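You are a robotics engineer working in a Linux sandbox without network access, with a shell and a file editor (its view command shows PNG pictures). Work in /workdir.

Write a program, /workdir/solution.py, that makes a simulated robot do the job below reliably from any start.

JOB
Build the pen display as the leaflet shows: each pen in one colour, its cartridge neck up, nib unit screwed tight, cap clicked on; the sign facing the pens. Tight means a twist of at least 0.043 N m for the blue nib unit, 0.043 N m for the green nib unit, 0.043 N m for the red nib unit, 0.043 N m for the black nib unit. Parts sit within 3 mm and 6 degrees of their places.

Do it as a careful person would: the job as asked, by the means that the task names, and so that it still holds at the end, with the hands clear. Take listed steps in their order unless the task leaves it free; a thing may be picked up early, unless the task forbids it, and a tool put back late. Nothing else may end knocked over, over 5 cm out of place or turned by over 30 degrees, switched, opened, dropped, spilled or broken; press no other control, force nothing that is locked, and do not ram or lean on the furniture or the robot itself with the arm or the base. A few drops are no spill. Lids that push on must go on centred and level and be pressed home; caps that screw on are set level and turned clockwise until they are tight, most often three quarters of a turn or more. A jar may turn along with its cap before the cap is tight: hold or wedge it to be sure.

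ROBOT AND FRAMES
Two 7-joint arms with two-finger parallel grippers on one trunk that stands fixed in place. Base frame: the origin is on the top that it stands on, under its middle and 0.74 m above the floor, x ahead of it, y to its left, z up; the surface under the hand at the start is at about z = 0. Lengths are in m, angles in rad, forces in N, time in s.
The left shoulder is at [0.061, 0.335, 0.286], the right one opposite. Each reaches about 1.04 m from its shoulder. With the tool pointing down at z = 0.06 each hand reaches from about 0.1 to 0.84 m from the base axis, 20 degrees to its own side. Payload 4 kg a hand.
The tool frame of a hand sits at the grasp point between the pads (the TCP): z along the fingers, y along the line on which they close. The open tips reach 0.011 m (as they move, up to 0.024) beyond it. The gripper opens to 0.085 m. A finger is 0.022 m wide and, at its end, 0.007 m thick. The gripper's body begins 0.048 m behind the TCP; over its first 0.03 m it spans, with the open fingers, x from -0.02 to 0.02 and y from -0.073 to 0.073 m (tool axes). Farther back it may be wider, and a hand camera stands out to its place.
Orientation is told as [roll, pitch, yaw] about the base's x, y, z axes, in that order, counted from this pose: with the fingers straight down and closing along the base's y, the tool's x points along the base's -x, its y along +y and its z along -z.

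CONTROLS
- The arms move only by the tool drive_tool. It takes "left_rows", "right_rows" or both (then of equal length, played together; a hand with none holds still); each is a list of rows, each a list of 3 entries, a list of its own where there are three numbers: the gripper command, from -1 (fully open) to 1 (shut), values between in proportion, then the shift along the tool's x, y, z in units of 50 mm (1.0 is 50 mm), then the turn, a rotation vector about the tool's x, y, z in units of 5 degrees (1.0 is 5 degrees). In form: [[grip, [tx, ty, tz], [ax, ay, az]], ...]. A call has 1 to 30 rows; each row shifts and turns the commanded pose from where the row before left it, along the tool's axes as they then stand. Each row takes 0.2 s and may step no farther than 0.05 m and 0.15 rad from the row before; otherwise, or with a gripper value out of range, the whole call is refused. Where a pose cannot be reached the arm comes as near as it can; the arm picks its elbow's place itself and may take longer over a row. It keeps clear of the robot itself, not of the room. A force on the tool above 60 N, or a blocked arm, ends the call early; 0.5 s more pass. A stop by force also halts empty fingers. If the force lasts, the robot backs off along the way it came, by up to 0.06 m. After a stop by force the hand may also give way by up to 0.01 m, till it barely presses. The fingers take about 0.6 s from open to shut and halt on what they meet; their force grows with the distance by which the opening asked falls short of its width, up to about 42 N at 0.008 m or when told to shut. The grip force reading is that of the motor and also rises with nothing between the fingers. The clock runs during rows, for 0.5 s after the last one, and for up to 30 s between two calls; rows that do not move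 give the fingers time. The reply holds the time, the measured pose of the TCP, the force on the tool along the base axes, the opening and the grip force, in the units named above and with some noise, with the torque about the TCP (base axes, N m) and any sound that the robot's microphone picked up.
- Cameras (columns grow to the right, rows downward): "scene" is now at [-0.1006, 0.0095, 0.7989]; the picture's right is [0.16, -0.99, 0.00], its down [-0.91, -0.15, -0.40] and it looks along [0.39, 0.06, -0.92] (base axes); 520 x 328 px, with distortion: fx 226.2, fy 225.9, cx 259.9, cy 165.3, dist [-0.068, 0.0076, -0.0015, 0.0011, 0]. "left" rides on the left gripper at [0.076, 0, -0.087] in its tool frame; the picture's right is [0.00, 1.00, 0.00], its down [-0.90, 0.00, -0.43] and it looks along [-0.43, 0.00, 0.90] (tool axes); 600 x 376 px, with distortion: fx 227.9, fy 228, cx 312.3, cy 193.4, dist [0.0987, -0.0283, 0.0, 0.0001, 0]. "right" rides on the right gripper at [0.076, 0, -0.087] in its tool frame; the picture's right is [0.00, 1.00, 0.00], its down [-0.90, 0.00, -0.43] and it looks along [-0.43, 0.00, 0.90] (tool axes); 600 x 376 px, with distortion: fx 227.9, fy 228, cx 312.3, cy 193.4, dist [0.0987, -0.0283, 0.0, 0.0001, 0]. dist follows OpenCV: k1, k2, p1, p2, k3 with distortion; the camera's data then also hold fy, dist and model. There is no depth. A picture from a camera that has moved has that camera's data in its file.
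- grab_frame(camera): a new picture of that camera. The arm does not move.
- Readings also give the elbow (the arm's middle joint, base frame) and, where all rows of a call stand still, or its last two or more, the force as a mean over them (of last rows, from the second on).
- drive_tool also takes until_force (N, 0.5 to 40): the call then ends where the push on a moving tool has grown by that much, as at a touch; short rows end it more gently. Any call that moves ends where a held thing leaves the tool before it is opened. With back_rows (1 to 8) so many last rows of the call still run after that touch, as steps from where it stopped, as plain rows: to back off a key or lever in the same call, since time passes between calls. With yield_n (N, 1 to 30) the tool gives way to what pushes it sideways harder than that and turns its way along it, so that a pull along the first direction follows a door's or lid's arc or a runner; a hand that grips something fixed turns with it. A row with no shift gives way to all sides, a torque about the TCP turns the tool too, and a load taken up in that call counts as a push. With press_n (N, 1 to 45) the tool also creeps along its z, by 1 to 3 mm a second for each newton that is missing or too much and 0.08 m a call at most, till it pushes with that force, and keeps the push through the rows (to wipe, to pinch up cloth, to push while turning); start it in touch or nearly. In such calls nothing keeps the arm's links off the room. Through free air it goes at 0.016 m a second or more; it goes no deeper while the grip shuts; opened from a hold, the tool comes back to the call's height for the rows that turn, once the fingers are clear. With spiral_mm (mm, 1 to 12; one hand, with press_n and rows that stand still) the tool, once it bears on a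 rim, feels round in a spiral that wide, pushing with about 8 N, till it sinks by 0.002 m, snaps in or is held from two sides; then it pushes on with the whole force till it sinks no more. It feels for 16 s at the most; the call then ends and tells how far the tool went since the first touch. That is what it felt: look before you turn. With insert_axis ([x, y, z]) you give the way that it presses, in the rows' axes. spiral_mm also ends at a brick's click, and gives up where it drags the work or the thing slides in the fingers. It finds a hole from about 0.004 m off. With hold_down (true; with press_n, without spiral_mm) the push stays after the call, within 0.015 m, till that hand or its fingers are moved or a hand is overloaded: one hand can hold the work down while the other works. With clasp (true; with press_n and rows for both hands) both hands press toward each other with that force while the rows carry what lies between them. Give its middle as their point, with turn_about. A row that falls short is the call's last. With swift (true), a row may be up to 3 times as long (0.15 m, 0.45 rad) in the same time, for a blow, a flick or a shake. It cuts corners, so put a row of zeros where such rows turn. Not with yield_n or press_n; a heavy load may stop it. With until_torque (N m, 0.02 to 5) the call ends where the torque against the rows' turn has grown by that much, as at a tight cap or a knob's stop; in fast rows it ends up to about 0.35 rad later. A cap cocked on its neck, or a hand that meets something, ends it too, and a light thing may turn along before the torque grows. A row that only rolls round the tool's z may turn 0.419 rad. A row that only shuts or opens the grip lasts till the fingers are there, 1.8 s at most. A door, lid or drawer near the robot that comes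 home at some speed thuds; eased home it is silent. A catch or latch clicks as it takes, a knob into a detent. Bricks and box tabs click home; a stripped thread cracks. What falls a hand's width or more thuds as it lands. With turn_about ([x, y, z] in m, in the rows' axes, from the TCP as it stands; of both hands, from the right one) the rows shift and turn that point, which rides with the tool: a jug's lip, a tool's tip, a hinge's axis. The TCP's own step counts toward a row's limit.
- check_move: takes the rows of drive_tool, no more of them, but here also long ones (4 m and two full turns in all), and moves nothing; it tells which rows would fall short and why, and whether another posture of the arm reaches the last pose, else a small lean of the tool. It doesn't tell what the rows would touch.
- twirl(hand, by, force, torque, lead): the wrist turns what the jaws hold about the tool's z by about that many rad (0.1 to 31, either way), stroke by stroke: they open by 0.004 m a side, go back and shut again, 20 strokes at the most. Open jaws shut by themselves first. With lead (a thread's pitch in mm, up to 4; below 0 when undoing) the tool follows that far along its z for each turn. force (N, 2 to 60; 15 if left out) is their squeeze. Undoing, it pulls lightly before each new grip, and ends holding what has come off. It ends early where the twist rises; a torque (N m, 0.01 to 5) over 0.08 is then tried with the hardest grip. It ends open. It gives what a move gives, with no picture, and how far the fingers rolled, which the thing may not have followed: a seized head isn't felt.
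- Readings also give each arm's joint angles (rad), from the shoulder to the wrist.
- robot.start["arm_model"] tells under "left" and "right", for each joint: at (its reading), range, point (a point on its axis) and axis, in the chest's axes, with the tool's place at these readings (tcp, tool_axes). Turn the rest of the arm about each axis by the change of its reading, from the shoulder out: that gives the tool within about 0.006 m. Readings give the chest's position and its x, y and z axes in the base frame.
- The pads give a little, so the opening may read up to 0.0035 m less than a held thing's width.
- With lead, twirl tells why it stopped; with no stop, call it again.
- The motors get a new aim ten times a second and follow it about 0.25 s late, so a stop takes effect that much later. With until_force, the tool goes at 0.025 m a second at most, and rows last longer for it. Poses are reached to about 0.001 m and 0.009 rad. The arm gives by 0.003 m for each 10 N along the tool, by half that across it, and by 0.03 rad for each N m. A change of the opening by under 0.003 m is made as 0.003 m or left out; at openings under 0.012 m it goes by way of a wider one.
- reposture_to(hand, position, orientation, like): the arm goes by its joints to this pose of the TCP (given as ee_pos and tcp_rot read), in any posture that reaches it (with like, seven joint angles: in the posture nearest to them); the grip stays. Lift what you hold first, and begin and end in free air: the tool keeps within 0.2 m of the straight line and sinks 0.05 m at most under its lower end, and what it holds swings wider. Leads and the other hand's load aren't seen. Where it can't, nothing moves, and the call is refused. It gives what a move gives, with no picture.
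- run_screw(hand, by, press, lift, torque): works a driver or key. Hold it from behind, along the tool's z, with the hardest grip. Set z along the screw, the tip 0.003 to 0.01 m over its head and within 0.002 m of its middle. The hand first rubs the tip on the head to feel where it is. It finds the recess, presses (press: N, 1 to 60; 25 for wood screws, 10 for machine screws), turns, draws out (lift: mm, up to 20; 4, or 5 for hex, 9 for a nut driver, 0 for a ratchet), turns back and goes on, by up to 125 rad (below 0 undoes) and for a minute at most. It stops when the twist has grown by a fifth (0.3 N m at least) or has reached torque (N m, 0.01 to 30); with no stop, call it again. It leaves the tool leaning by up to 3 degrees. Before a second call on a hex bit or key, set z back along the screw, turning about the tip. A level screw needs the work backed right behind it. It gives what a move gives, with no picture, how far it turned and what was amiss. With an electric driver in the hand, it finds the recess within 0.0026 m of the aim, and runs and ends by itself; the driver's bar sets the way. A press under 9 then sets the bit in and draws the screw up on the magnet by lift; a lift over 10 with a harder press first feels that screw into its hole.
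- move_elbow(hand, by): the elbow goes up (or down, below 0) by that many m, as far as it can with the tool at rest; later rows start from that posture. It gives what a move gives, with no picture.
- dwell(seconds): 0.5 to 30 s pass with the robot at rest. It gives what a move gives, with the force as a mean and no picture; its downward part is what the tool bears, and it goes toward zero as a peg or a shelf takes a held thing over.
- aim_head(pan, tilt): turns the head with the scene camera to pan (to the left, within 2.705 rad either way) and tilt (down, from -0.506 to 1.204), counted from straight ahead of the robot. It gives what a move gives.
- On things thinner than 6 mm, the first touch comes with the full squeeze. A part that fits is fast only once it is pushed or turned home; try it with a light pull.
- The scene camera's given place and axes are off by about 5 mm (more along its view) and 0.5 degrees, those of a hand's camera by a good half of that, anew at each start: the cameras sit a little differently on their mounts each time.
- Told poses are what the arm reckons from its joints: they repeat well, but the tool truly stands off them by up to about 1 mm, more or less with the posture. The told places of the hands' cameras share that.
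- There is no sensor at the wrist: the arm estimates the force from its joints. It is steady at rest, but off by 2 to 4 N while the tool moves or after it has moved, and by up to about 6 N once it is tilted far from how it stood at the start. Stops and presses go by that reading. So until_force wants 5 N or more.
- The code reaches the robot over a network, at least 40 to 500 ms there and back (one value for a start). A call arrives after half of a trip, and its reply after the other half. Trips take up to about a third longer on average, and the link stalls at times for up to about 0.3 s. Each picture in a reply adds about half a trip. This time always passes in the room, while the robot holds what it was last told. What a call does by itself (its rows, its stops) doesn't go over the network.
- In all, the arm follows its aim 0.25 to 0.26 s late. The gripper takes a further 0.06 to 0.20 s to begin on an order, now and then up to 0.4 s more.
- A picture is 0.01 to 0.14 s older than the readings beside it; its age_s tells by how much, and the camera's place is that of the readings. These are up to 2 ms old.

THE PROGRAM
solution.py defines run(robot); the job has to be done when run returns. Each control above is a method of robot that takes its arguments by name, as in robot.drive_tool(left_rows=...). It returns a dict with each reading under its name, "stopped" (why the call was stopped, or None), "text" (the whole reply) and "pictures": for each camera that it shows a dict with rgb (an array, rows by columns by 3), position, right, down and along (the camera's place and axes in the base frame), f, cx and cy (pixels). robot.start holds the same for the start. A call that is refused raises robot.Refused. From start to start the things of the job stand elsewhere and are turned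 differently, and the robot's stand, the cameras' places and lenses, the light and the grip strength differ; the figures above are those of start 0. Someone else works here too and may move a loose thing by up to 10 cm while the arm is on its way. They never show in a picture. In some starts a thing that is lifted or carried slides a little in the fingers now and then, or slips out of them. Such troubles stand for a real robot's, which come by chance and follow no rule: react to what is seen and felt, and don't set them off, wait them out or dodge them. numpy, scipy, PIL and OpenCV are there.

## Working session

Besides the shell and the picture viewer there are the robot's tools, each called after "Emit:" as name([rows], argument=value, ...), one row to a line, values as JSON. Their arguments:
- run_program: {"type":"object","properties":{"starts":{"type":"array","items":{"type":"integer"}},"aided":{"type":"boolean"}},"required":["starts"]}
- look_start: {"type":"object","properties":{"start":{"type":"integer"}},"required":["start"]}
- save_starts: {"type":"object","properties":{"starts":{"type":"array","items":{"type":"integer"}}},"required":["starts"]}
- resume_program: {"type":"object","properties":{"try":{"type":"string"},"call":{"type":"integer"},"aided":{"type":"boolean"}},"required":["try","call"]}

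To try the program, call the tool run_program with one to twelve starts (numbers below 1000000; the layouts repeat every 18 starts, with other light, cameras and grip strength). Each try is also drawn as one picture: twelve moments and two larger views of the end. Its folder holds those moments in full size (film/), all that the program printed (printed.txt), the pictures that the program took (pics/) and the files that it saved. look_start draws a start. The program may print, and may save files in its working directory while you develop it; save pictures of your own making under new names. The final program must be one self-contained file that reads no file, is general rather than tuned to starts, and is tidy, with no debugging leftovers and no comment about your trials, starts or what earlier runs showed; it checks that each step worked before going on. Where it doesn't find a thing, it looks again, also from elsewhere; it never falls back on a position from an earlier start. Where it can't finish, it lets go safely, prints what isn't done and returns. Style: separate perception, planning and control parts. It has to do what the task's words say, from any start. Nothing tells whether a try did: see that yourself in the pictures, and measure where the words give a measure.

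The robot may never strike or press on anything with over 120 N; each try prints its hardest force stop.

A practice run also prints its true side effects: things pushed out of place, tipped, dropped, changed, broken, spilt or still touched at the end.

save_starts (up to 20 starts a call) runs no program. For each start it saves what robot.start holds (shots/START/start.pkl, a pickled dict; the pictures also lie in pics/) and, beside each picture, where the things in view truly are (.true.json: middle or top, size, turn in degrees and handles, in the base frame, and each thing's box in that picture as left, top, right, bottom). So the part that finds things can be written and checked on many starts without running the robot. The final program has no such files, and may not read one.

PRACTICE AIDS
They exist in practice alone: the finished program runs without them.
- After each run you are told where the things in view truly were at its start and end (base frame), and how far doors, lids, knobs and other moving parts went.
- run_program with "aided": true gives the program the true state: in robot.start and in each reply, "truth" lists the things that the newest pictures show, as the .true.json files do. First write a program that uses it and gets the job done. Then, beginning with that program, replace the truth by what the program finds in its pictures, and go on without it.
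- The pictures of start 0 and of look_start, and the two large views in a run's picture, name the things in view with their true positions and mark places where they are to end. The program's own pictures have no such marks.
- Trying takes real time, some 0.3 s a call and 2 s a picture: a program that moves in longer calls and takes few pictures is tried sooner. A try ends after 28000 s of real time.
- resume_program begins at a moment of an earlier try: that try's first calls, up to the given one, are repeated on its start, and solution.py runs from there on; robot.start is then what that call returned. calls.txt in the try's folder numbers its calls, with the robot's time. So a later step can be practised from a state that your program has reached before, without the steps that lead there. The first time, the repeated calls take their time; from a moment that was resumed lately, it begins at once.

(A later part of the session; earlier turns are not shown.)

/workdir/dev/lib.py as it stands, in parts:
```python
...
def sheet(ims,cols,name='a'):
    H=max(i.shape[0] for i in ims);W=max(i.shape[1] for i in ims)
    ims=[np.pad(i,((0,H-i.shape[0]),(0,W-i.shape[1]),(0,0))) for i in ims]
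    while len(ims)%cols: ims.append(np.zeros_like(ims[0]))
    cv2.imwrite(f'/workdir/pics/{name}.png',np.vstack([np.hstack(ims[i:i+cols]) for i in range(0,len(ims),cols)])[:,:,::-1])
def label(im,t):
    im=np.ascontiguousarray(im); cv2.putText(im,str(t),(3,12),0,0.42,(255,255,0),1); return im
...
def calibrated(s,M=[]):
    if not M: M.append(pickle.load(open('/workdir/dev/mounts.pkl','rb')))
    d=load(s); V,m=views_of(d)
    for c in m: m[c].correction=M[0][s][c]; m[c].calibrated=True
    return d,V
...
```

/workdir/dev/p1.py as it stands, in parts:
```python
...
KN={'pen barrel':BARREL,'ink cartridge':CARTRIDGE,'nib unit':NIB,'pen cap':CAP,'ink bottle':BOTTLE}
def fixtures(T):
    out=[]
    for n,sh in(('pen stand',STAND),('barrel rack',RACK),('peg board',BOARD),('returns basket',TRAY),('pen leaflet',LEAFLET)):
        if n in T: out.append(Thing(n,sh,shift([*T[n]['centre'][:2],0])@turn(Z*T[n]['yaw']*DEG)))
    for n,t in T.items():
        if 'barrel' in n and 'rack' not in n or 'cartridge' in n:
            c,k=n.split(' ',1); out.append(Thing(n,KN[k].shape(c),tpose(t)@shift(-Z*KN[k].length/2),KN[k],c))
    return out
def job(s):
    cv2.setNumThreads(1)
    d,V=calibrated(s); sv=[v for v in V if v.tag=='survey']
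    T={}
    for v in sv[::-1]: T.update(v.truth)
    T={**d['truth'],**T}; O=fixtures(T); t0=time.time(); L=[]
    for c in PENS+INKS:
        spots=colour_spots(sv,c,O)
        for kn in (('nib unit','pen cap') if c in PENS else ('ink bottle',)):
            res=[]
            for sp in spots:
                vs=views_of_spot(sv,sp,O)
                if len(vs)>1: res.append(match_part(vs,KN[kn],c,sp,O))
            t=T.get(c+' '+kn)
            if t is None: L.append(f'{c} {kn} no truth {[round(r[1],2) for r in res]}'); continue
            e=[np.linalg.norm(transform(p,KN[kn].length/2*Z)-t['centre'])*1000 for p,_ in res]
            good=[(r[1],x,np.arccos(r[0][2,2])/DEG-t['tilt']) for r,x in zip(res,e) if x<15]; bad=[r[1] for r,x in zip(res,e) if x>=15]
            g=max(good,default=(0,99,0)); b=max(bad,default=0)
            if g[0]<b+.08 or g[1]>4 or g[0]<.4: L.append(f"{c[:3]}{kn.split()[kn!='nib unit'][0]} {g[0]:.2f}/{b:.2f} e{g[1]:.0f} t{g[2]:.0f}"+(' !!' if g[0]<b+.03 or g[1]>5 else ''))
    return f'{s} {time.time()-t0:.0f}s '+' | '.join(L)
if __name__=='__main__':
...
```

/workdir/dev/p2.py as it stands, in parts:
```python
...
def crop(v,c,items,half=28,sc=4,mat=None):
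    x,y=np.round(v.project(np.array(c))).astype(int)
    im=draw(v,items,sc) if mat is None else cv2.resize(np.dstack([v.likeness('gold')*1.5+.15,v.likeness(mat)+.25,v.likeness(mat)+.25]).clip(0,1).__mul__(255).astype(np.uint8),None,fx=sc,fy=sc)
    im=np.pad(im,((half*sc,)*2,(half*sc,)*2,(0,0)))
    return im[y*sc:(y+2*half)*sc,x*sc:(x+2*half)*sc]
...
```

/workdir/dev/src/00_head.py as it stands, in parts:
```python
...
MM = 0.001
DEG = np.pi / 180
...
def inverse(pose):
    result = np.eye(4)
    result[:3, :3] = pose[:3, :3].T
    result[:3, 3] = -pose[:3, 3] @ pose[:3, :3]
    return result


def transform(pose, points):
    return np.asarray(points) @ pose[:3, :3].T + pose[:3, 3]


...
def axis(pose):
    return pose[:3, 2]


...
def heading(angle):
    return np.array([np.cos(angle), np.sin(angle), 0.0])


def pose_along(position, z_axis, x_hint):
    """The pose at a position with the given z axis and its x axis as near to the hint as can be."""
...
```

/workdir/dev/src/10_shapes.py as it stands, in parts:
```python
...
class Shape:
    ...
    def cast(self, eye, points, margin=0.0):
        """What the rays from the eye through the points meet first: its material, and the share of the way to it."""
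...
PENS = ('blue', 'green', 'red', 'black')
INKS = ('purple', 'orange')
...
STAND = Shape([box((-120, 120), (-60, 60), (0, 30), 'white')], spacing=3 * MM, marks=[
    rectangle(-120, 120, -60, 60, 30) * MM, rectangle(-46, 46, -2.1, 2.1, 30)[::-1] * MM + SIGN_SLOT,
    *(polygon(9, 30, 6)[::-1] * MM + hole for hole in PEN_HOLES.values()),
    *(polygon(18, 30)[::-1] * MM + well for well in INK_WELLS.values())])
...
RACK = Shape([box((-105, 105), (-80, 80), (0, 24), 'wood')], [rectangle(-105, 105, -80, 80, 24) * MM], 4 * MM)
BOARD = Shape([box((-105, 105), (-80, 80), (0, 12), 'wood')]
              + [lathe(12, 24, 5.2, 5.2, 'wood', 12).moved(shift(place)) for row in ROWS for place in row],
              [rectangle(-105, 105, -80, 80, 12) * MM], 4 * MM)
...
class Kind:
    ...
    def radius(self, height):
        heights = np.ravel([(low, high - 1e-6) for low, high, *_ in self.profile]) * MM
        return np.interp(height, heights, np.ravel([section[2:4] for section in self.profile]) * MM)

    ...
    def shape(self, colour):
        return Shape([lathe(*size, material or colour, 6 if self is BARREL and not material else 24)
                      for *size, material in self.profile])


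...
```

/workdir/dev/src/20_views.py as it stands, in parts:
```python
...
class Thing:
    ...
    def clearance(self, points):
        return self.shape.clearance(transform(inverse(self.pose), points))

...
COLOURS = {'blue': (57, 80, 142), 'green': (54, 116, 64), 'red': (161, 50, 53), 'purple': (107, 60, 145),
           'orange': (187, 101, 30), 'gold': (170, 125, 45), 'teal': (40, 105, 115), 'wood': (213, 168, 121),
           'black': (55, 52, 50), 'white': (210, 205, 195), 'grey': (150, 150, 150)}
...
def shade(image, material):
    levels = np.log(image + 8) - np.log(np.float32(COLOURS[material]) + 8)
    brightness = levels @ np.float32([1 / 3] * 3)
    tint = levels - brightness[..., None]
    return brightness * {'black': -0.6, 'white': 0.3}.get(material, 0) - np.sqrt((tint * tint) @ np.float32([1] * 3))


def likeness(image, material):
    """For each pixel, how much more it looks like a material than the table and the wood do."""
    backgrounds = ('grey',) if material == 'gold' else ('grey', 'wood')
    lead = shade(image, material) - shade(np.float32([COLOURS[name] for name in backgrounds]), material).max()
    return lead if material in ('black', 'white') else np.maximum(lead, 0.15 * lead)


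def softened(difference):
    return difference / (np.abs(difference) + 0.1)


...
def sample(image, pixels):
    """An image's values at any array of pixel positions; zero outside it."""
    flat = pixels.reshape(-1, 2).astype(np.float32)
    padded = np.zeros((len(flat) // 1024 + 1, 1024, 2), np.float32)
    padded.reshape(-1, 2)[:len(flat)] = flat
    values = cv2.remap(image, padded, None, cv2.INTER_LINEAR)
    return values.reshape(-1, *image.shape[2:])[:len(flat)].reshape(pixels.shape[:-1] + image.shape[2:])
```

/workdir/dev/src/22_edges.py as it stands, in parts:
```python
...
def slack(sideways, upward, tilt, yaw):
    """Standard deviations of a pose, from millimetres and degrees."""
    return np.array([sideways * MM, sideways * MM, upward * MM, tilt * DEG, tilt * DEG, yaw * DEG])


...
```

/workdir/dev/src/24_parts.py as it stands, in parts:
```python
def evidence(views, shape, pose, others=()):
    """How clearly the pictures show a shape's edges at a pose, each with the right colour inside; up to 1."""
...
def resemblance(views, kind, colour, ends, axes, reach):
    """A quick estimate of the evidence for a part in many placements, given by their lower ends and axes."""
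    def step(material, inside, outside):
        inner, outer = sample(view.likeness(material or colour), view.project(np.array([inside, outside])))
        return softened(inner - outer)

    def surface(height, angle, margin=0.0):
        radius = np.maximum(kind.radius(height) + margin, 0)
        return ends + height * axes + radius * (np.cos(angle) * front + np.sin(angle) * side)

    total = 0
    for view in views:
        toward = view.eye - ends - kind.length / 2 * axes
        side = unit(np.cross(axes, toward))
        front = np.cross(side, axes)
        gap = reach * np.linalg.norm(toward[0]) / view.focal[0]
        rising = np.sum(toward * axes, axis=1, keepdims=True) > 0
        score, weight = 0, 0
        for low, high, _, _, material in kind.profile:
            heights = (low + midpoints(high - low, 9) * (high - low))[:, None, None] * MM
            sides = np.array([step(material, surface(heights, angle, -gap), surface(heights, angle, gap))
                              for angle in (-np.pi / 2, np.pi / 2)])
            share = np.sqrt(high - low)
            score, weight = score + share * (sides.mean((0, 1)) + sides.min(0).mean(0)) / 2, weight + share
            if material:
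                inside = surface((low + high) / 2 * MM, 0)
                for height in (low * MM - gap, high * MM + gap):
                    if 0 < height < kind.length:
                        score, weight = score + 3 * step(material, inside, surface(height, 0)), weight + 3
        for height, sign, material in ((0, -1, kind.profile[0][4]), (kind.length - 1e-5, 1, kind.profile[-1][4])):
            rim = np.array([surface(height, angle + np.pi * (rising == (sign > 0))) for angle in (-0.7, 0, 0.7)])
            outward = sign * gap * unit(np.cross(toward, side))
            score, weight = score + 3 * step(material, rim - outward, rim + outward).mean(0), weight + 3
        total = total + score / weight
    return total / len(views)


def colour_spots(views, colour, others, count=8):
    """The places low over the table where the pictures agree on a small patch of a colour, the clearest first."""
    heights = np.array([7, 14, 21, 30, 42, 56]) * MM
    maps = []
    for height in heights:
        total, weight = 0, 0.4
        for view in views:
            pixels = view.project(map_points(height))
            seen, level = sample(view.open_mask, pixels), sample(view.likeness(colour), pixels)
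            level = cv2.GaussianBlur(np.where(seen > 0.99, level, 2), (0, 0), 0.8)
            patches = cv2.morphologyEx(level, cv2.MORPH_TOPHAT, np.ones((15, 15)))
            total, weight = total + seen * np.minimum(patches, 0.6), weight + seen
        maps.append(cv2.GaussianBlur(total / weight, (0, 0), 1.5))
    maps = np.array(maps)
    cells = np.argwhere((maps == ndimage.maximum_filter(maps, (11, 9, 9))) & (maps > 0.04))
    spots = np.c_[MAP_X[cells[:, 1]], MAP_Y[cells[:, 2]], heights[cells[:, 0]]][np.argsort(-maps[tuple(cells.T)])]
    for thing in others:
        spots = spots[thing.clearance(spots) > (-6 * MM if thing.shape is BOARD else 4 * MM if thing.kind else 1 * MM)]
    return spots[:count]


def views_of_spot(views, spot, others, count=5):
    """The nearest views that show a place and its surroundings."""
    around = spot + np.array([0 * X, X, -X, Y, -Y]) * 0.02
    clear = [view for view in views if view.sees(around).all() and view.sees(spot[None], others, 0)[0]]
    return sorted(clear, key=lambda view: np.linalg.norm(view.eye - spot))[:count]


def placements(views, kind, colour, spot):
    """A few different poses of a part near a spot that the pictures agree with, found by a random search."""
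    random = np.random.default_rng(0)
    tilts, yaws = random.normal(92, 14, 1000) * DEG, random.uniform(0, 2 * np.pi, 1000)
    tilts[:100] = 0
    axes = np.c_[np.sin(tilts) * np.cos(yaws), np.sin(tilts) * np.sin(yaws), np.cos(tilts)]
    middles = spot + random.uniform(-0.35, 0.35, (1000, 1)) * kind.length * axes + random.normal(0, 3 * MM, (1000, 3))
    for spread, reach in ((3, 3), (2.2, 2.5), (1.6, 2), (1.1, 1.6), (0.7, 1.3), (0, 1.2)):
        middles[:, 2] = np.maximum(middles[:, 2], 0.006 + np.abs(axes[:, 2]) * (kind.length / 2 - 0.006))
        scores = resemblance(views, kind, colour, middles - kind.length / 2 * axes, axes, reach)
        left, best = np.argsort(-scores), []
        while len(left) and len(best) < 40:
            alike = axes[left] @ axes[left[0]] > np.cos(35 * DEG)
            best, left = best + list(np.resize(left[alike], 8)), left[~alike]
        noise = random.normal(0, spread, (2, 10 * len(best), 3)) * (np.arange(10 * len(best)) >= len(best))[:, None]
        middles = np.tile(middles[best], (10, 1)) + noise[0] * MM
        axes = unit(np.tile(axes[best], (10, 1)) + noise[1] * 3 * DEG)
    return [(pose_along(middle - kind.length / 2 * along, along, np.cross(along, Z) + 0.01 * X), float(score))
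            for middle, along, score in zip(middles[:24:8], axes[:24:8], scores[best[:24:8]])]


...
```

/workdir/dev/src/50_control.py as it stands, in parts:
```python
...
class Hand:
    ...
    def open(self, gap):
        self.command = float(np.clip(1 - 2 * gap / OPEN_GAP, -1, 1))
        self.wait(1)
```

```bash
cd /workdir; python - <<'E'
p='dev/src/20_views.py'; s=open(p).read()
a=s.index("    backgrounds = "); b=s.index("def softened")
s=s[:a]+"    return shade(image, material) - shade(np.float32([COLOURS['grey'], COLOURS['wood']]), material).max()\n\n\n"+s[b:]
open(p,'w').write(s)
p='dev/src/24_parts.py'; s=open(p).read()
s=s.replace("np.where(seen > 0.99, level, 2)","np.where(seen > 0.99, np.maximum(level, 0.15 * level), 2)")
open(p,'w').write(s[:s.index("def placements")])
E
cat >> dev/src/24_parts.py <<'E'
def directions(tilts, yaws):
    return np.stack(np.broadcast_arrays(np.sin(tilts) * np.cos(yaws), np.sin(tilts) * np.sin(yaws), np.cos(tilts)), -1)


class Ground:
    """The heights of the table and of the furniture on it around a spot."""

    def __init__(self, spot, things):
        self.corner = spot[:2] - 0.08
        cells = np.stack(np.meshgrid(np.arange(80), np.arange(80)), -1).reshape(-1, 2)
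        points, eye = np.c_[self.corner + cells * 2 * MM, np.zeros(len(cells))], spot * [1, 1, 0] + 10 * Z
        shares = [thing.shape.cast(*(transform(inverse(thing.pose), p) for p in (eye, points)))[1]
                  for thing in things if thing.shape in (STAND, RACK, BOARD)]
        self.heights = np.float32(10 * (1 - np.min(shares + [np.ones(len(cells))], axis=0))).reshape(80, 80)

    def lowest(self, kind, places, tilts, yaws):
        """The height of a part's middle where it is let down, at each of these places and in these directions."""
        along, down = directions(tilts, yaws), directions(tilts + np.pi / 2, yaws)
        heights = np.unique(np.r_[np.linspace(0, kind.length, 6), [section[1] * MM for section in kind.profile]] - 1e-5)
        rims = np.array([(height - kind.length / 2) * along + kind.radius(height) * down for height in heights])
        return (sample(self.heights, (places + rims[..., :2] - self.corner) / (2 * MM)) - rims[..., 2]).max(0)

    def resting(self, kind, places, yaws):
        """The tilt at which a part comes to lie at each place, and the height of its middle."""
        tilts = np.arange(63, 127, 4.5) * DEG
        heights = self.lowest(kind, places, tilts[:, None], yaws)
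        return tilts[heights.argmin(0)], heights.min(0)


def placements(views, kind, colour, spot, ground):
    """A few different poses of a part near a spot, with their scores, from a random search that favours rest."""
    random, count = np.random.default_rng(0), 1600
    yaws = random.uniform(0, 2 * np.pi, count)
    along = random.uniform(-0.3, 0.3, (count, 1)) * kind.length * directions(np.pi / 2, yaws)[:, :2]
    places = spot[:2] + along + random.normal(0, 4 * MM, (count, 2))
    tilts, lifts = ground.resting(kind, places, yaws)[0], np.zeros(count)
    tilts[:120], places[:120] = 0, places[:120] - along[:120]
    tilts[120:400], lifts[120:400] = random.uniform(20, 130, 280) * DEG, random.normal(0, 6 * MM, 280)
    for spread, reach in ((3, 3), (2.2, 2.5), (1.6, 2), (1.1, 1.6), (0.7, 1.3), (0, 1.2)):
        axes, heights = directions(tilts, yaws), ground.lowest(kind, places, tilts, yaws) + np.abs(lifts)
        ends = np.c_[places, heights] - kind.length / 2 * axes
        unrest = np.minimum(heights - ground.resting(kind, places, yaws)[1], np.abs(lifts) + 0.03 * np.abs(tilts))
        scores = resemblance(views, kind, colour, ends, axes, reach) - 0.15 * np.tanh(np.abs(unrest) / (8 * MM))
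        left, best = np.argsort(-scores), []
        while len(left) and len(best) < 30:
            alike = axes[left] @ axes[left[0]] > np.cos(35 * DEG)
            best, left = best + list(np.resize(left[alike], 6)), left[~alike]
        parents = np.tile(best, 10)
        noise = random.normal(0, spread, (5, len(parents))) * (np.arange(len(parents)) >= len(best))
        places, lifts = places[parents] + noise[:2].T * MM, lifts[parents] + noise[2] * 0.3 * MM
        yaws, tilts = yaws[parents] + noise[3] * 4 * DEG, tilts[parents] + noise[4] * 1.5 * DEG
    return [(pose_along(ends[i], axes[i], heading(yaws[k] + np.pi / 2)), float(scores[i]))
            for k, i in list(enumerate(best))[:18:6]]


LOOSE = slack(2, 1, 4, 6)


def match_part(views, kind, colour, spot, others):
    options = placements(views, kind, colour, spot, Ground(spot, others))
    return options[0]
E
export OMP_NUM_THREADS=1 OPENBLAS_NUM_THREADS=1; python dev/p1.py
```

```text
0 8s blac 0.46/0.45 e2 t1 !! | orab 0.40/0.22 e2 t0
1 7s 
19 7s redc 0.66/0.58 e1 t2 | blan 0.49/0.37 e5 t2
2 7s redn 0.51/0.31 e4 t-2 | blan 0.69/0.45 e4 t2 | orab 0.36/0.12 e2 t1
3 7s blan 0.41/0.36 e1 t2 | blac 0.38/0.39 e10 t1 !!
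4 7s grec 0.00/0.25 e99 t0 !! | blac 0.45/0.49 e2 t0 !!
5 7s grec 0.41/0.33 e8 t0 !! | redc 0.48/0.54 e2 t-0 !! | blac 0.40/0.31 e9 t4 !!
6 7s redn 0.53/0.51 e2 t4 !! | blac 0.38/0.38 e6 t0 !! | purb 0.63/0.12 e11 t5 !!
7 7s blac 0.39/0.41 e7 t-1 !! | orab 0.00/0.31 e99 t0 !!
8 8s blan 0.39/0.36 e10 t13 !! | blac 0.39/0.35 e2 t1 | orab 0.68/0.00 e5 t-1
9 7s gren 0.00/0.30 e99 t0 !!
10 7s redn 0.00/0.31 e99 t0 !! | blan 0.43/0.45 e2 t1 !!
11 7s blan 0.39/0.47 e10 t6 !! | blac 0.00/0.34 e99 t0 !!
12 8s redc 0.66/0.59 e1 t1 | orab 0.40/0.14 e2 t0
13 7s redc 0.58/0.51 e2 t3 | blan 0.42/0.46 e1 t1 !! | blac 0.57/0.51 e1 t1
14 7s blun 0.35/0.33 e2 t4 !! | blan 0.32/0.42 e1 t3 !! | blac 0.29/0.33 e11 t-1 !!
15 8s 
16 8s blan 0.44/0.40 e1 t5
17 8s blac 0.27/0.37 e5 t1 !!
```

```bash
cd /workdir; python - <<'E'
for p in ('dev/p1.py','dev/p2.py'):
    s=open(p).read()
    s=s.replace("sv=[v for v in V if v.tag=='survey']","sv=[v for v in V if v.tag=='survey' or v.tag.startswith('close')]")
    s=s.replace("for v in sv[::-1]: T.update","for v in sv: T.update")
    s=s.replace("colour_spots(sv,c,O)","colour_spots(sv,c,O,12)")
    open(p,'w').write(s)
E
export OMP_NUM_THREADS=1 OPENBLAS_NUM_THREADS=1; python dev/p1.py
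```

```text
0 12s blac 0.52/0.46 e2 t2 | purb 0.53/0.15 e4 t1
1 11s blan 0.48/0.27 e8 t14 !!
19 12s blan 0.48/0.32 e4 t3
2 11s orab 0.34/0.11 e0 t0
3 12s grec 0.36/0.26 e2 t1 | purb 0.34/0.10 e1 t0
4 12s blan 0.49/0.49 e2 t1 !! | blac 0.00/0.30 e99 t0 !!
5 12s blac 0.44/0.44 e2 t-0 !! | purb 0.39/0.11 e1 t0 | orab 0.39/0.00 e1 t0
6 12s 
7 12s orab 0.21/0.00 e13 t91 !!
8 12s blan 0.35/0.39 e4 t3 !!
9 12s 
10 12s orab 0.39/0.16 e1 t0
11 13s orab 0.35/0.16 e1 t1
12 13s purb 0.33/0.23 e1 t1 | orab 0.39/0.14 e2 t1
13 13s purb 0.35/0.12 e1 t0
14 13s 
15 13s blan 0.51/0.44 e2 t5
16 14s blac 0.48/0.43 e2 t3
17 13s blac 0.32/0.30 e10 t-1 !! | orab 0.38/0.17 e1 t0
```

```bash
cd /workdir; python - <<'E'
p='dev/src/24_parts.py'; s=open(p).read()
s=s[:s.index("def match_part")]
s=s.replace("[:18:6]]","[::6]]")
s+='''def match_part(views, kind, colour, spot, others):
    options = placements(views, kind, colour, spot, Ground(spot, others))
    poses = [fit(views, kind.shape(colour), pose, LOOSE, others, reaches=(2, 1.5))[0] for pose, score in options
             if score > max(0.15, options[0][1] - 0.12)]
    return max([(pose, evidence(views, kind.shape(colour), pose, others)) for pose in poses], key=lambda match: match[1],
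               default=(options[0][0], 0.0))
'''
open(p,'w').write(s)
E
export OMP_NUM_THREADS=1 OPENBLAS_NUM_THREADS=1; python dev/p1.py;  python dev/p2.py 1,black,n 4,black,c 4,black,n 7,orange,b 17,black,c 8,black,n 5,black,c 0,black,c
```

```text
0 15s blac 0.65/0.69 e1 t1 !!
1 14s blan 0.35/0.30 e8 t14 !! | blac 0.65/0.74 e1 t0 !!
19 14s blan 0.48/0.38 e4 t3
2 15s redc 0.67/0.64 e2 t0
3 15s 
4 15s blac 0.00/0.34 e99 t0 !!
5 14s 
6 16s 
7 17s blac 0.40/0.38 e3 t-1 !! | orab 0.31/0.00 e3 t1
8 15s blan 0.38/0.30 e4 t3
9 17s blac 0.71/0.64 e0 t-1
10 15s blac 0.63/0.63 e1 t0 !!
11 16s 
12 16s 
13 17s redc 0.59/0.57 e1 t-1 !!
14 16s 
15 15s blac 0.59/0.51 e1 t-0
16 17s grec 0.65/0.62 e1 t-1 | blan 0.51/0.45 e1 t4 | blac 0.62/0.62 e1 t0 !!
17 15s blac 0.27/0.36 e10 t-1 !!
1,black,n [ 0.14 -0.27  0.01] 99 rank 2 30 0.013 5
4,black,c [ 0.34 -0.47  0.04] 0 rank 12 30 0.02 5
4,black,n [ 0.36 -0.58  0.01] 99 rank 1 30 0.007 5
7,orange,b [ 0.38 -0.5   0.04] 0 rank 1 30 0.017 5
17,black,c [ 0.32 -0.28  0.01] 90 rank 0 30 0.006 5
8,black,n [ 0.24 -0.29  0.01] 99 rank 4 30 0.016 5
5,black,c [ 0.23 -0.42  0.01] 90 rank 0 30 0.009 5
0,black,c [ 0.48 -0.14  0.01] 90 rank 0 30 0.009 5
```

View /workdir/pics/a.png

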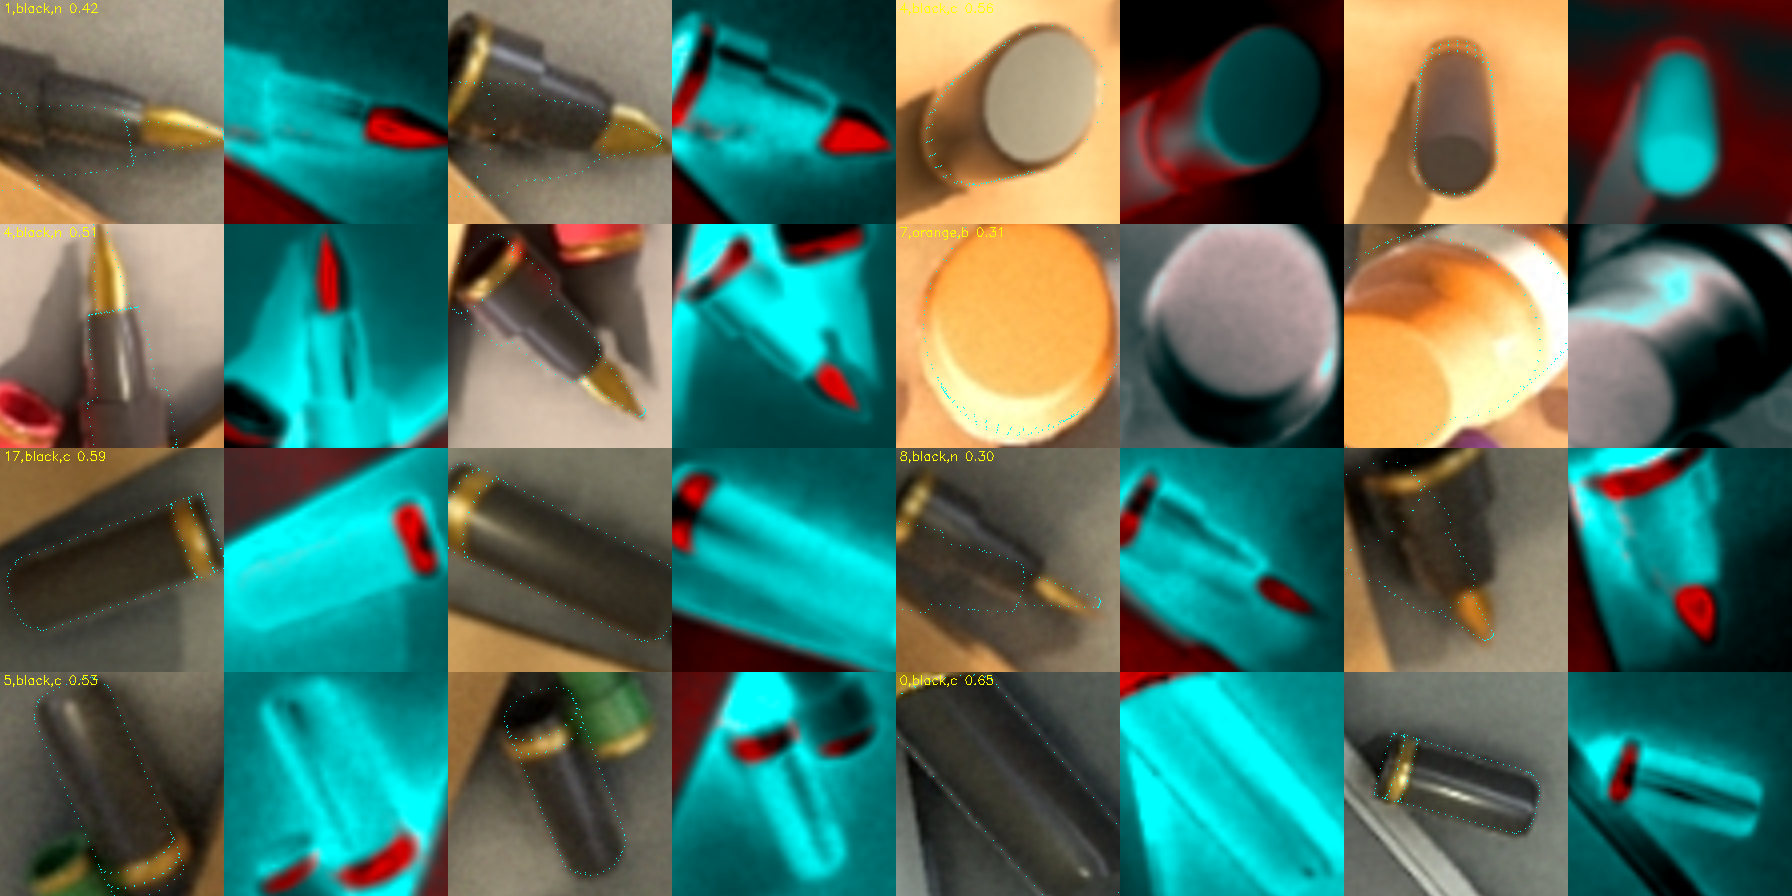

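```bash
cd /workdir; python - <<'E'
p='dev/src/24_parts.py'; s=open(p).read()
s=s.replace("gap = reach * np.linalg.norm(toward[0]) / view.focal[0]","gap = max(reach, 1.1 * np.linalg.norm(toward[0]) / view.focal[0])")
s=s.replace("((3, 3), (2.2, 2.5), (1.6, 2), (1.1, 1.6), (0.7, 1.3), (0, 1.2))","((3, 5), (2.4, 4), (1.8, 3), (1.3, 2.3), (0.9, 1.8), (0.5, 1.4), (0, 1.2))")
s=s.replace("resemblance(views, kind, colour, ends, axes, reach) -","resemblance(views, kind, colour, ends, axes, reach * MM) -")
s=s.replace("share = np.sqrt(high - low)\n","share = np.sqrt(high - low) * (2 if material and colour == 'black' else 1)\n")
s=s.replace("score + 3 * step(material, inside, surface(height, 0)), weight + 3","score + 4 * step(material, inside, surface(height, 0)), weight + 4")
s=s[:s.index("def match_part")]
s+='''def match_part(views, kind, colour, spot, others):
    """The best pose for a part near a spot, and a score up to 1 for how clearly it is seen there."""
    options, matches = placements(views, kind, colour, spot, Ground(spot, others)), []
    for pose, score in options:
        if score > max(0.1, options[0][1] - 0.15):
            pose = fit(views, kind.shape(colour), pose, LOOSE, others, reaches=(2, 1.5))[0]
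            matches.append((pose, (score + evidence(views, kind.shape(colour), pose, others)) / 2))
    return max(matches, key=lambda match: match[1], default=(options[0][0], 0.0))


def overlap(part, pose, other, other_pose):
    """Whether two parts at these poses would run through each other."""
    core = transform(pose, np.outer(np.linspace(0.1, 0.9, 9), part.kind.length * Z))
    return other.shape.clearance(transform(inverse(other_pose), core)).min() < 1 * MM


def find_parts(views, parts, spots, others):
    """Shares out spots among parts of one colour; gives a pose and a score for each part that is seen."""
    options = [[(None, CLEARLY)] for _ in parts]
    for spot in spots:
        near = views_of_spot(views, spot, others)
        for part, matches in zip(parts, options if len(near) > 1 else ()):
            matches.append(match_part(near, part.kind, part.colour, spot, others))
    for choice in sorted(itertools.product(*options), key=lambda choice: -sum(score for _, score in choice)):
        found = {part: match for part, match in zip(parts, choice) if match[0] is not None}
        if not any(overlap(a, found[a][0], b, found[b][0]) for a, b in itertools.combinations(found, 2)):
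            return found
'''
s=s.replace("LOOSE = slack(2, 1, 4, 6)","LOOSE = slack(2, 1, 4, 6)\nCLEARLY = 0.25")
open(p,'w').write(s)
s=open('dev/p1.py').read()
a=s.index("        for kn in"); b=s.index("    return f'{s}")
s=s[:a]+'''        names=(('nib unit','pen cap') if c in PENS else ('ink bottle',))
        parts=[Thing(c+' '+kn,KN[kn].shape(c),None,KN[kn],c) for kn in names]
        f=find_parts(sv,parts,spots,O)
        for p in parts:
            t=T.get(p.name)
            if p not in f: L.append(p.name+' MISSING'); continue
            if t is None: continue
            pose,sc=f[p]; e=(transform(pose,p.kind.length/2*Z)-t['centre'])*1000; dt=np.arccos(pose[2,2])/DEG-t['tilt']; E.append([*e,dt,sc])
            if np.linalg.norm(e)>3 or sc<.38 or abs(dt)>6: L.append(f'{p.name} {sc:.2f} {e.round(0)} t{dt:.0f}')
    L.append(str(np.median(E,0)))
'''+s[b:]
s=s.replace("L=[]","L=[];E=[]").replace("colour_spots(sv,c,O,12)","colour_spots(sv,c,O,16 if c=='black' else 8)")
open('dev/p4.py','w').write(s)
E
export OMP_NUM_THREADS=1 OPENBLAS_NUM_THREADS=1; python dev/p4.py
```

```text
0 16s [-0.49 -0.56  1.25  0.85  0.66]
1 16s [-0.13  0.02  0.13  0.68  0.69]
19 16s blue nib unit 0.52 [-1.  0. -1.] t7 | black nib unit 0.49 [4. 2. 1.] t4 | [-0.18  0.17  0.28  0.72  0.69]
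2 16s black nib unit 0.61 [4. 0. 2.] t4 | [-0.41 -0.44  0.15  1.6   0.6 ]
3 16s [-0.11  1.09  0.02  0.77  0.66]
4 17s orange ink bottle 0.66 [-0.  1.  0.] t6 | [-0.1   0.19  0.68  1.28  0.61]
5 14s [-0.96  0.03  0.78  0.39  0.61]
6 16s [0.18 0.65 0.9  1.15 0.65]
7 18s orange ink bottle MISSING | [ 0.5  -0.69  0.11  0.4   0.61]
8 16s red nib unit 0.50 [-2. -2.  2.] t1 | black nib unit 0.38 [ 3. -0.  0.] t4 | [ 0.78 -0.27  0.57  0.96  0.6 ]
9 16s [ 0.43 -0.15 -0.28 -0.07  0.64]
10 17s [-0.33  0.29  0.67  0.82  0.62]
11 17s [-1.08 -0.17  0.44  0.93  0.65]
12 18s purple ink bottle 0.30 [-65.   3.   0.] t1 | [-0.8  -0.6   0.33  0.48  0.67]
13 17s [-0.96  0.14  0.25  0.36  0.65]
14 17s black pen cap 0.36 [273. 508.  16.] t-88 | [-0.99 -0.09 -0.01  0.94  0.6 ]
15 17s [ 0.96  0.7  -0.33  0.16  0.63]
16 19s [-0.12 -0.42  0.34  1.21  0.63]
17 18s black pen cap 0.29 [-57. 253.  15.] t-87 | [0.44 0.95 0.2  0.22 0.57]
```

```bash
cd /workdir; cat > /tmp/t.py <<'E'
exec(open('/workdir/dev/p2.py').read().split("if __name__")[0])
ims=[]
for s,c,kn in((17,'black','pen cap'),(14,'black','pen cap'),(7,'orange','ink bottle'),(2,'black','nib unit')):
    d,V=calibrated(s); sv=[v for v in V if v.tag=='survey' or v.tag.startswith('close')]
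    T={}
    for v in sv: T.update(v.truth)
    T={**d['truth'],**T}; O=fixtures(T); t=np.array(T[c+' '+kn]['centre']); k=KN[kn]
    spots=colour_spots(sv,c,O,30); e=np.linalg.norm(spots-t,axis=1); i=e.argmin(); print(s,i,(spots[i]-t)*1000)
    vs=views_of_spot(sv,spots[i],O)
    op=placements(vs,k,c,spots[i],Ground(spots[i],O)); print([(round(sc,2),round(evidence(vs,k.shape(c),p,O),2),np.round((transform(p,k.length/2*Z)-t)*1000),axis(p).round(2)) for p,sc in op])
    p,sc=match_part(vs,k,c,spots[i],O); print(sc)
    ims+=[label(crop(v,t,[(k.shape(c),p)],50,3),v.cam) for v in (vs*2)[:5]]
sheet(ims,5)
E
python /tmp/t.py
```

```text
17 0 [ 5. -2. -2.]
[(0.31, 0.26, array([ 9., -2.,  0.]), array([ 0.97, -0.24, -0.02])), (0.23, 0.19, array([ 2., -7.,  1.]), array([-0.98, -0.21, -0.01])), (0.19, 0.08, array([10., 10.,  1.]), array([-0.14,  0.99,  0.03])), (0.11, 0.11, array([ -0., -12.,   7.]), array([ 0.37,  0.84, -0.38]))]
0.2795423089960407
14 1 [11. 16. -2.]
[(0.23, 0.17, array([12.,  9.,  0.]), array([ 0.29,  0.96, -0.  ])), (0.17, 0.08, array([11.,  9.,  4.]), array([-0.23, -0.97, -0.07])), (0.14, 0.08, array([-2., -1., -0.]), array([-0.77, -0.64, -0.  ])), (0.12, 0.07, array([ 1., 22.,  3.]), array([ 0.89, -0.43, -0.13])), (0.11, 0.16, array([16., 11., 14.]), array([-0.01,  0.01,  1.  ]))]
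0.20092737924868087
7 1 [ 7.  5. 15.]
[(0.24, 0.23, array([ -4.,   4., -12.]), array([ 0.97, -0.25, -0.05])), (0.24, 0.1, array([ -0.,  -9., -19.]), array([0.77, 0.61, 0.16])), (0.2, 0.22, array([  7.,   1., -13.]), array([0.01, 0.13, 0.99])), (0.19, 0.04, array([  4.,   3., -12.]), array([-0.14, -0.75, -0.65])), (0.18, 0.1, array([  2.,   9., -12.]), array([ 0.63, -0.78, -0.03]))]
0.23996744467206244
2 1 [3. 2. 1.]
[(0.6, 0.6, array([3., 0., 1.]), array([ 0.25, -0.94, -0.22])), (0.26, 0.26, array([8., 1., 1.]), array([-0.62,  0.78, -0.11])), (0.22, 0.41, array([11.,  3., 19.]), array([ 0.43, -0.64,  0.64])), (0.18, 0.23, array([-3., -3.,  2.]), array([-0.02,  1.  , -0.09])), (0.16, -0.03, array([-13., -12.,   1.]), array([-0.81, -0.56, -0.2 ]))]
0.606032398732797
```

View /workdir/pics/a.png

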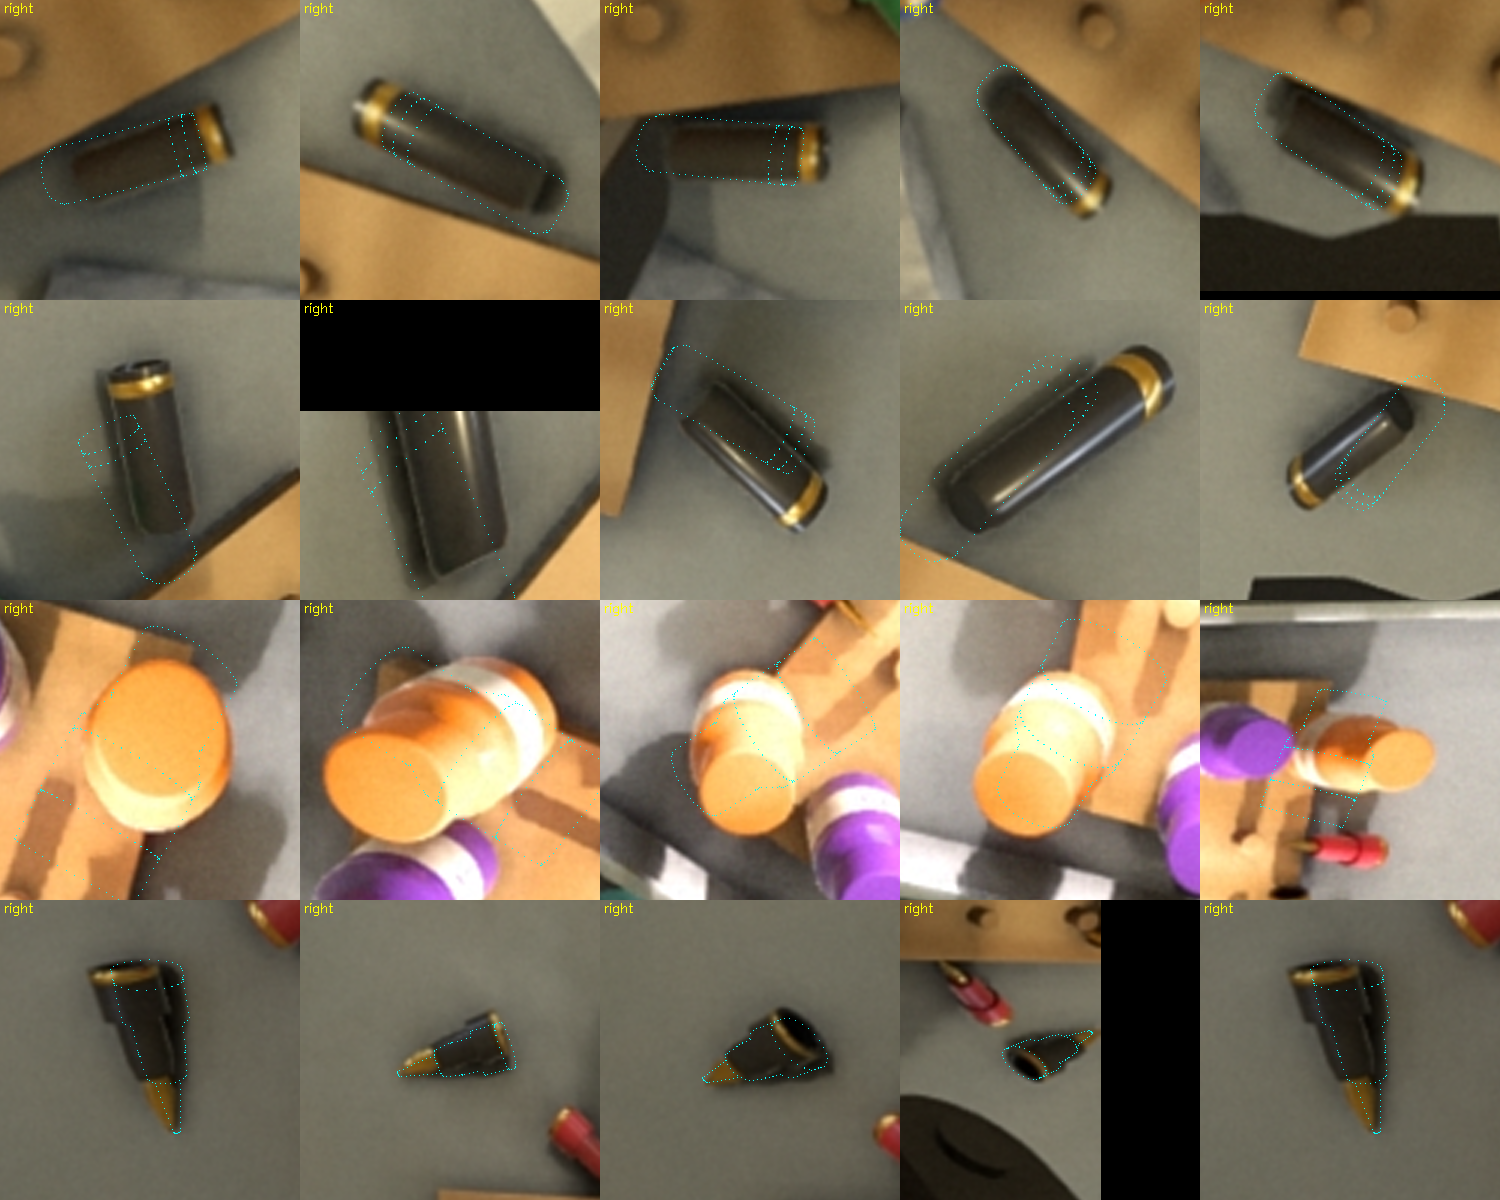

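```bash
cd /workdir; python - <<'E'
p='dev/src/24_parts.py'; s=open(p).read()
a=s.index("def placements"); b=s.index("LOOSE =")
s=s[:a]+'''def guesses(kind, spot, ground, random):
    """Placements to begin a search with, lying, upright and leaning: rows of x, y, yaw, tilt and lift."""
    yaws, along, across = np.mgrid[0:2 * np.pi:10 * DEG, -0.4:0.41:0.07, -3:4].reshape(3, -1)
    places = spot[:2] + (along * kind.length * np.array([np.cos(yaws), np.sin(yaws)])
                         + across * 3.3 * MM * np.array([-np.sin(yaws), np.cos(yaws)])).T
    lying = np.c_[places, yaws, ground.resting(kind, places, yaws)[0], 0 * yaws]
    upright = np.c_[spot[:2] + np.mgrid[-6:7, -6:7].reshape(2, -1).T * 2.5 * MM, np.zeros((169, 3))]
    leaning = random.permutation(lying)[:400] + random.normal(0, [0, 0, 0, 30 * DEG, 6 * MM], (400, 5))
    return np.vstack([lying, upright, leaning])


def placements(views, kind, colour, spot, ground):
    """A few different poses of a part near a spot, with their scores, from a random search that favours rest."""
    random = np.random.default_rng(0)
    tries = guesses(kind, spot, ground, random)
    for spread, reach, families in ((2, 3.5, 24), (1.6, 2.7, 16), (1.2, 2, 10), (0.8, 1.6, 6), (0.5, 1.3, 4), (0, 1.2, 4)):
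        places, yaws, tilts, lifts = tries[:, :2], tries[:, 2], tries[:, 3], np.abs(tries[:, 4])
        axes, heights = directions(tilts, yaws), ground.lowest(kind, places, tilts, yaws) + lifts
        ends = np.c_[places, heights] - kind.length / 2 * axes
        unrest = np.minimum(np.abs(heights - ground.resting(kind, places, yaws)[1]), lifts + 0.03 * np.abs(tilts))
        scores = resemblance(views, kind, colour, ends, axes, reach * MM) - 0.15 * np.tanh(unrest / (8 * MM))
        left, best = np.argsort(-scores), []
        while len(left) and len(best) < families:
            best.append(left[0])
            apart = [np.linalg.norm(end[left] - end[left[0]], axis=1) for end in (ends, ends + kind.length * axes)]
            left = left[np.maximum(*apart) > 6 * MM]
        if scores[best[0]] < 0.1:
            break
        children = np.repeat(tries[best], 400 // len(best), axis=0)
        noise = random.normal(0, spread, children.shape) * [MM, MM, 3 * DEG, 1.5 * DEG, 0.4 * MM]
        tries = np.vstack([tries[best], children + noise])
    return [(pose_along(ends[i], axes[i], heading(yaws[i] + np.pi / 2)), float(scores[i])) for i in best]


'''+s[b:]
s=s.replace('''                inside = surface((low + high) / 2 * MM, 0)
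''','''                angles = np.array([-0.9, 0, 0.9])[:, None, None]
                inside = surface((low + high) / 2 * MM, angles)
''').replace("score, weight = score + 4 * step(material, inside, surface(height, 0)), weight + 4","steps = step(material, inside, surface(height, angles))\n                        score, weight = score + 2.5 * (steps.mean(0) + steps.min(0)), weight + 5")
open(p,'w').write(s)
E
export OMP_NUM_THREADS=1 OPENBLAS_NUM_THREADS=1; python dev/p4.py
```

```text
0 19s [-0.63 -0.51  0.97  0.61  0.63]
1 19s purple ink bottle 0.26 [-0.  1. -6.] t2 | [-0.1   0.03  0.08  0.45  0.68]
19 21s blue nib unit 0.52 [-1.  0. -1.] t8 | purple ink bottle 0.30 [ 0.  4. -6.] t2 | [0.02 0.22 0.17 0.77 0.68]
2 20s red nib unit 0.57 [ 1. -1.  2.] t-2 | black nib unit 0.58 [4. 1. 3.] t7 | [-0.43 -0.21  0.18  0.83  0.58]
3 21s [-0.12  0.99  0.07  0.74  0.66]
4 20s orange ink bottle 0.63 [-0.  1. -1.] t9 | [0.07 0.1  0.34 0.63 0.59]
5 17s [-1.01  0.12  0.68  0.78  0.61]
6 19s orange ink bottle 0.29 [ 3.  5. -7.] t1 | [0.19 0.68 0.68 0.35 0.65]
7 22s orange ink bottle MISSING | [ 0.52 -0.74 -0.04  0.77  0.6 ]
8 18s [ 0.47 -0.53  0.61 -0.25  0.58]
9 19s orange ink bottle MISSING | [ 0.59 -0.07 -0.27 -0.1   0.63]
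10 20s [-0.38  0.46  0.52  1.08  0.61]
11 19s orange ink bottle MISSING | [-1.06 -0.34  0.4   0.71  0.68]
12 20s purple ink bottle 0.29 [-65.   3.   1.] t1 | [-0.79 -0.6   0.54  0.85  0.66]
13 18s [-1.08  0.26  0.27  0.15  0.63]
14 19s black pen cap 0.34 [272. 508.  16.] t-88 | purple ink bottle 0.32 [ 1.  1. -9.] t1 | [-0.67 -0.   -0.12  0.67  0.59]
15 18s [ 0.97  0.75 -0.42  0.23  0.61]
16 20s [-0.1  -0.5   0.47  1.08  0.63]
17 20s [ 0.47  0.89 -0.01  0.15  0.57]
```

```bash
cd /workdir; python - <<'E'
p='dev/src/24_parts.py'; s=open(p).read()
s=s.replace("""    upright = np.c_[spot[:2] + np.mgrid[-6:7, -6:7].reshape(2, -1).T * 2.5 * MM, np.zeros((169, 3))]
""","""    upright = np.mgrid[-7:8, -7:8, 0:3, :1, :1].reshape(5, -1).T * [2.5 * MM, 2.5 * MM, 120 * DEG, 0, 0]
    upright[:, :2] += spot[:2]
""")
s=s.replace("""        if scores[best[0]] < 0.1:
""","""        best = list(dict.fromkeys(best + [np.argmax(scores - np.abs(tilts))]))
        if scores[best[0]] < 0.1:
""")
s=s.replace("if score > max(0.1, options[0][1] - 0.15):","if score > max(0.1, options[0][1] - (0.3 if axis(pose)[2] > 0.98 else 0.15)):")
s=s.replace("(score + evidence(views, kind.shape(colour), pose, others)) / 2))","0.3 * score + 0.7 * evidence(views, kind.shape(colour), pose, others)))")
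open(p,'w').write(s)
s=open('dev/p4.py').read()
s=s.replace("for c in PENS+INKS:","for c in INKS+PENS:").replace("spots=colour_spots(sv,c,O,16 if c=='black' else 8)","spots=colour_spots(sv,c,O,12 if c=='black' else 7)\n        if c=='black': spots=np.vstack([spots,colour_spots(sv,'gold',O,6)])")
s=s.replace("            if t is None: continue\n","            p.pose=f[p][0]; O.append(p)\n            if t is None: continue\n")
open('dev/p4.py','w').write(s)
E
export OMP_NUM_THREADS=1 OPENBLAS_NUM_THREADS=1; python dev/p4.py
```

```text
0 18s [-0.51 -0.51  0.95  0.38  0.66]
1 17s [-0.11  0.    0.15  0.42  0.69]
19 20s blue nib unit 0.52 [-1.  0. -1.] t7 | [-0.29  0.2   0.21  0.58  0.69]
2 20s black nib unit 0.61 [4. 1. 2.] t6 | [-0.54 -0.25  0.21  0.81  0.6 ]
3 20s [-0.11  1.   -0.02  0.63  0.67]
4 19s black pen cap MISSING | [-0.    0.17  0.43  0.81  0.62]
5 16s black pen cap 0.54 [317. 414.  14.] t-88 | [-1.01  0.2   0.73  0.53  0.62]
6 20s [0.12 0.74 0.71 0.65 0.65]
7 20s orange ink bottle 0.30 [ 1. -1.  0.] t1 | [ 0.54 -0.68 -0.01  0.82  0.62]
8 20s [ 0.42 -0.53  0.59  0.18  0.6 ]
9 18s [ 0.46 -0.04 -0.27  0.04  0.66]
10 17s [-0.32  0.46  0.66  0.81  0.62]
11 19s [-1.05 -0.24  0.28  0.72  0.68]
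12 19s purple ink bottle 0.31 [-64.   3.   0.] t0 | [-0.8  -0.55  0.33  0.39  0.67]
13 19s [-1.08  0.23  0.28  0.23  0.65]
14 18s black pen cap 0.30 [ 6. -4.  0.] t1 | [-0.82 -0.1  -0.13  0.76  0.62]
15 19s [ 0.98  0.68 -0.39  0.15  0.63]
16 18s [-0.11 -0.55  0.32  0.82  0.64]
17 16s [ 0.44  0.92 -0.07  0.37  0.59]
```

```bash
cd /workdir; cat > /tmp/t.py <<'E'
exec(open('/workdir/dev/p2.py').read().split("if __name__")[0])
ims=[]
for s,c,kn,off in((5,'black','pen cap',[.317,.414,.014]),(14,'black','pen cap',[0,0,0])):
    d,V=calibrated(s); sv=[v for v in V if v.tag=='survey' or v.tag.startswith('close')]
    T={}
    for v in sv: T.update(v.truth)
    T={**d['truth'],**T}; O=fixtures(T); t=np.array(T[c+' '+kn]['centre'])+off; k=KN[kn]
    vs=views_of_spot(sv,t,O)
    p,sc=match_part(vs,k,c,t,O); print(sc,len(vs),t,[o.name for o in O])
    ims+=[label(crop(v,t,[(k.shape(c),p)]+[(o.shape,o.pose) for o in O if not o.kind],75,2),v.cam) for v in (vs*3)[:5]]
sheet(ims,5)
E
python /tmp/t.py
```

```text
Traceback (most recent call last):
  File "/tmp/t.py", line 9, in <module>
    p,sc=match_part(vs,k,c,t,O); print(sc,len(vs),t,[o.name for o in O])
         ~~~~~~~~~~^^^^^^^^^^^^
  File "/workdir/dev/src/24_parts.py", line 159, in match_part
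    options, matches = placements(views, kind, colour, spot, Ground(spot, others)), []
                       ~~~~~~~~~~^^^^^^^^^^^^^^^^^^^^^^^^^^^^^^^^^^^^^^^^^^^^^^^^^
  File "/workdir/dev/src/24_parts.py", line 138, in placements
    scores = resemblance(views, kind, colour, ends, axes, reach * MM) - 0.15 * np.tanh(unrest / (8 * MM))
             ~~~~~~~~~~~^^^^^^^^^^^^^^^^^^^^^^^^^^^^^^^^^^^^^^^^^^^^^
  File "/workdir/dev/src/24_parts.py", line 57, in resemblance
    return total / len(views)
           ~~~~~~^~~~~~~~~~~~
ZeroDivisionError: division by zero
```

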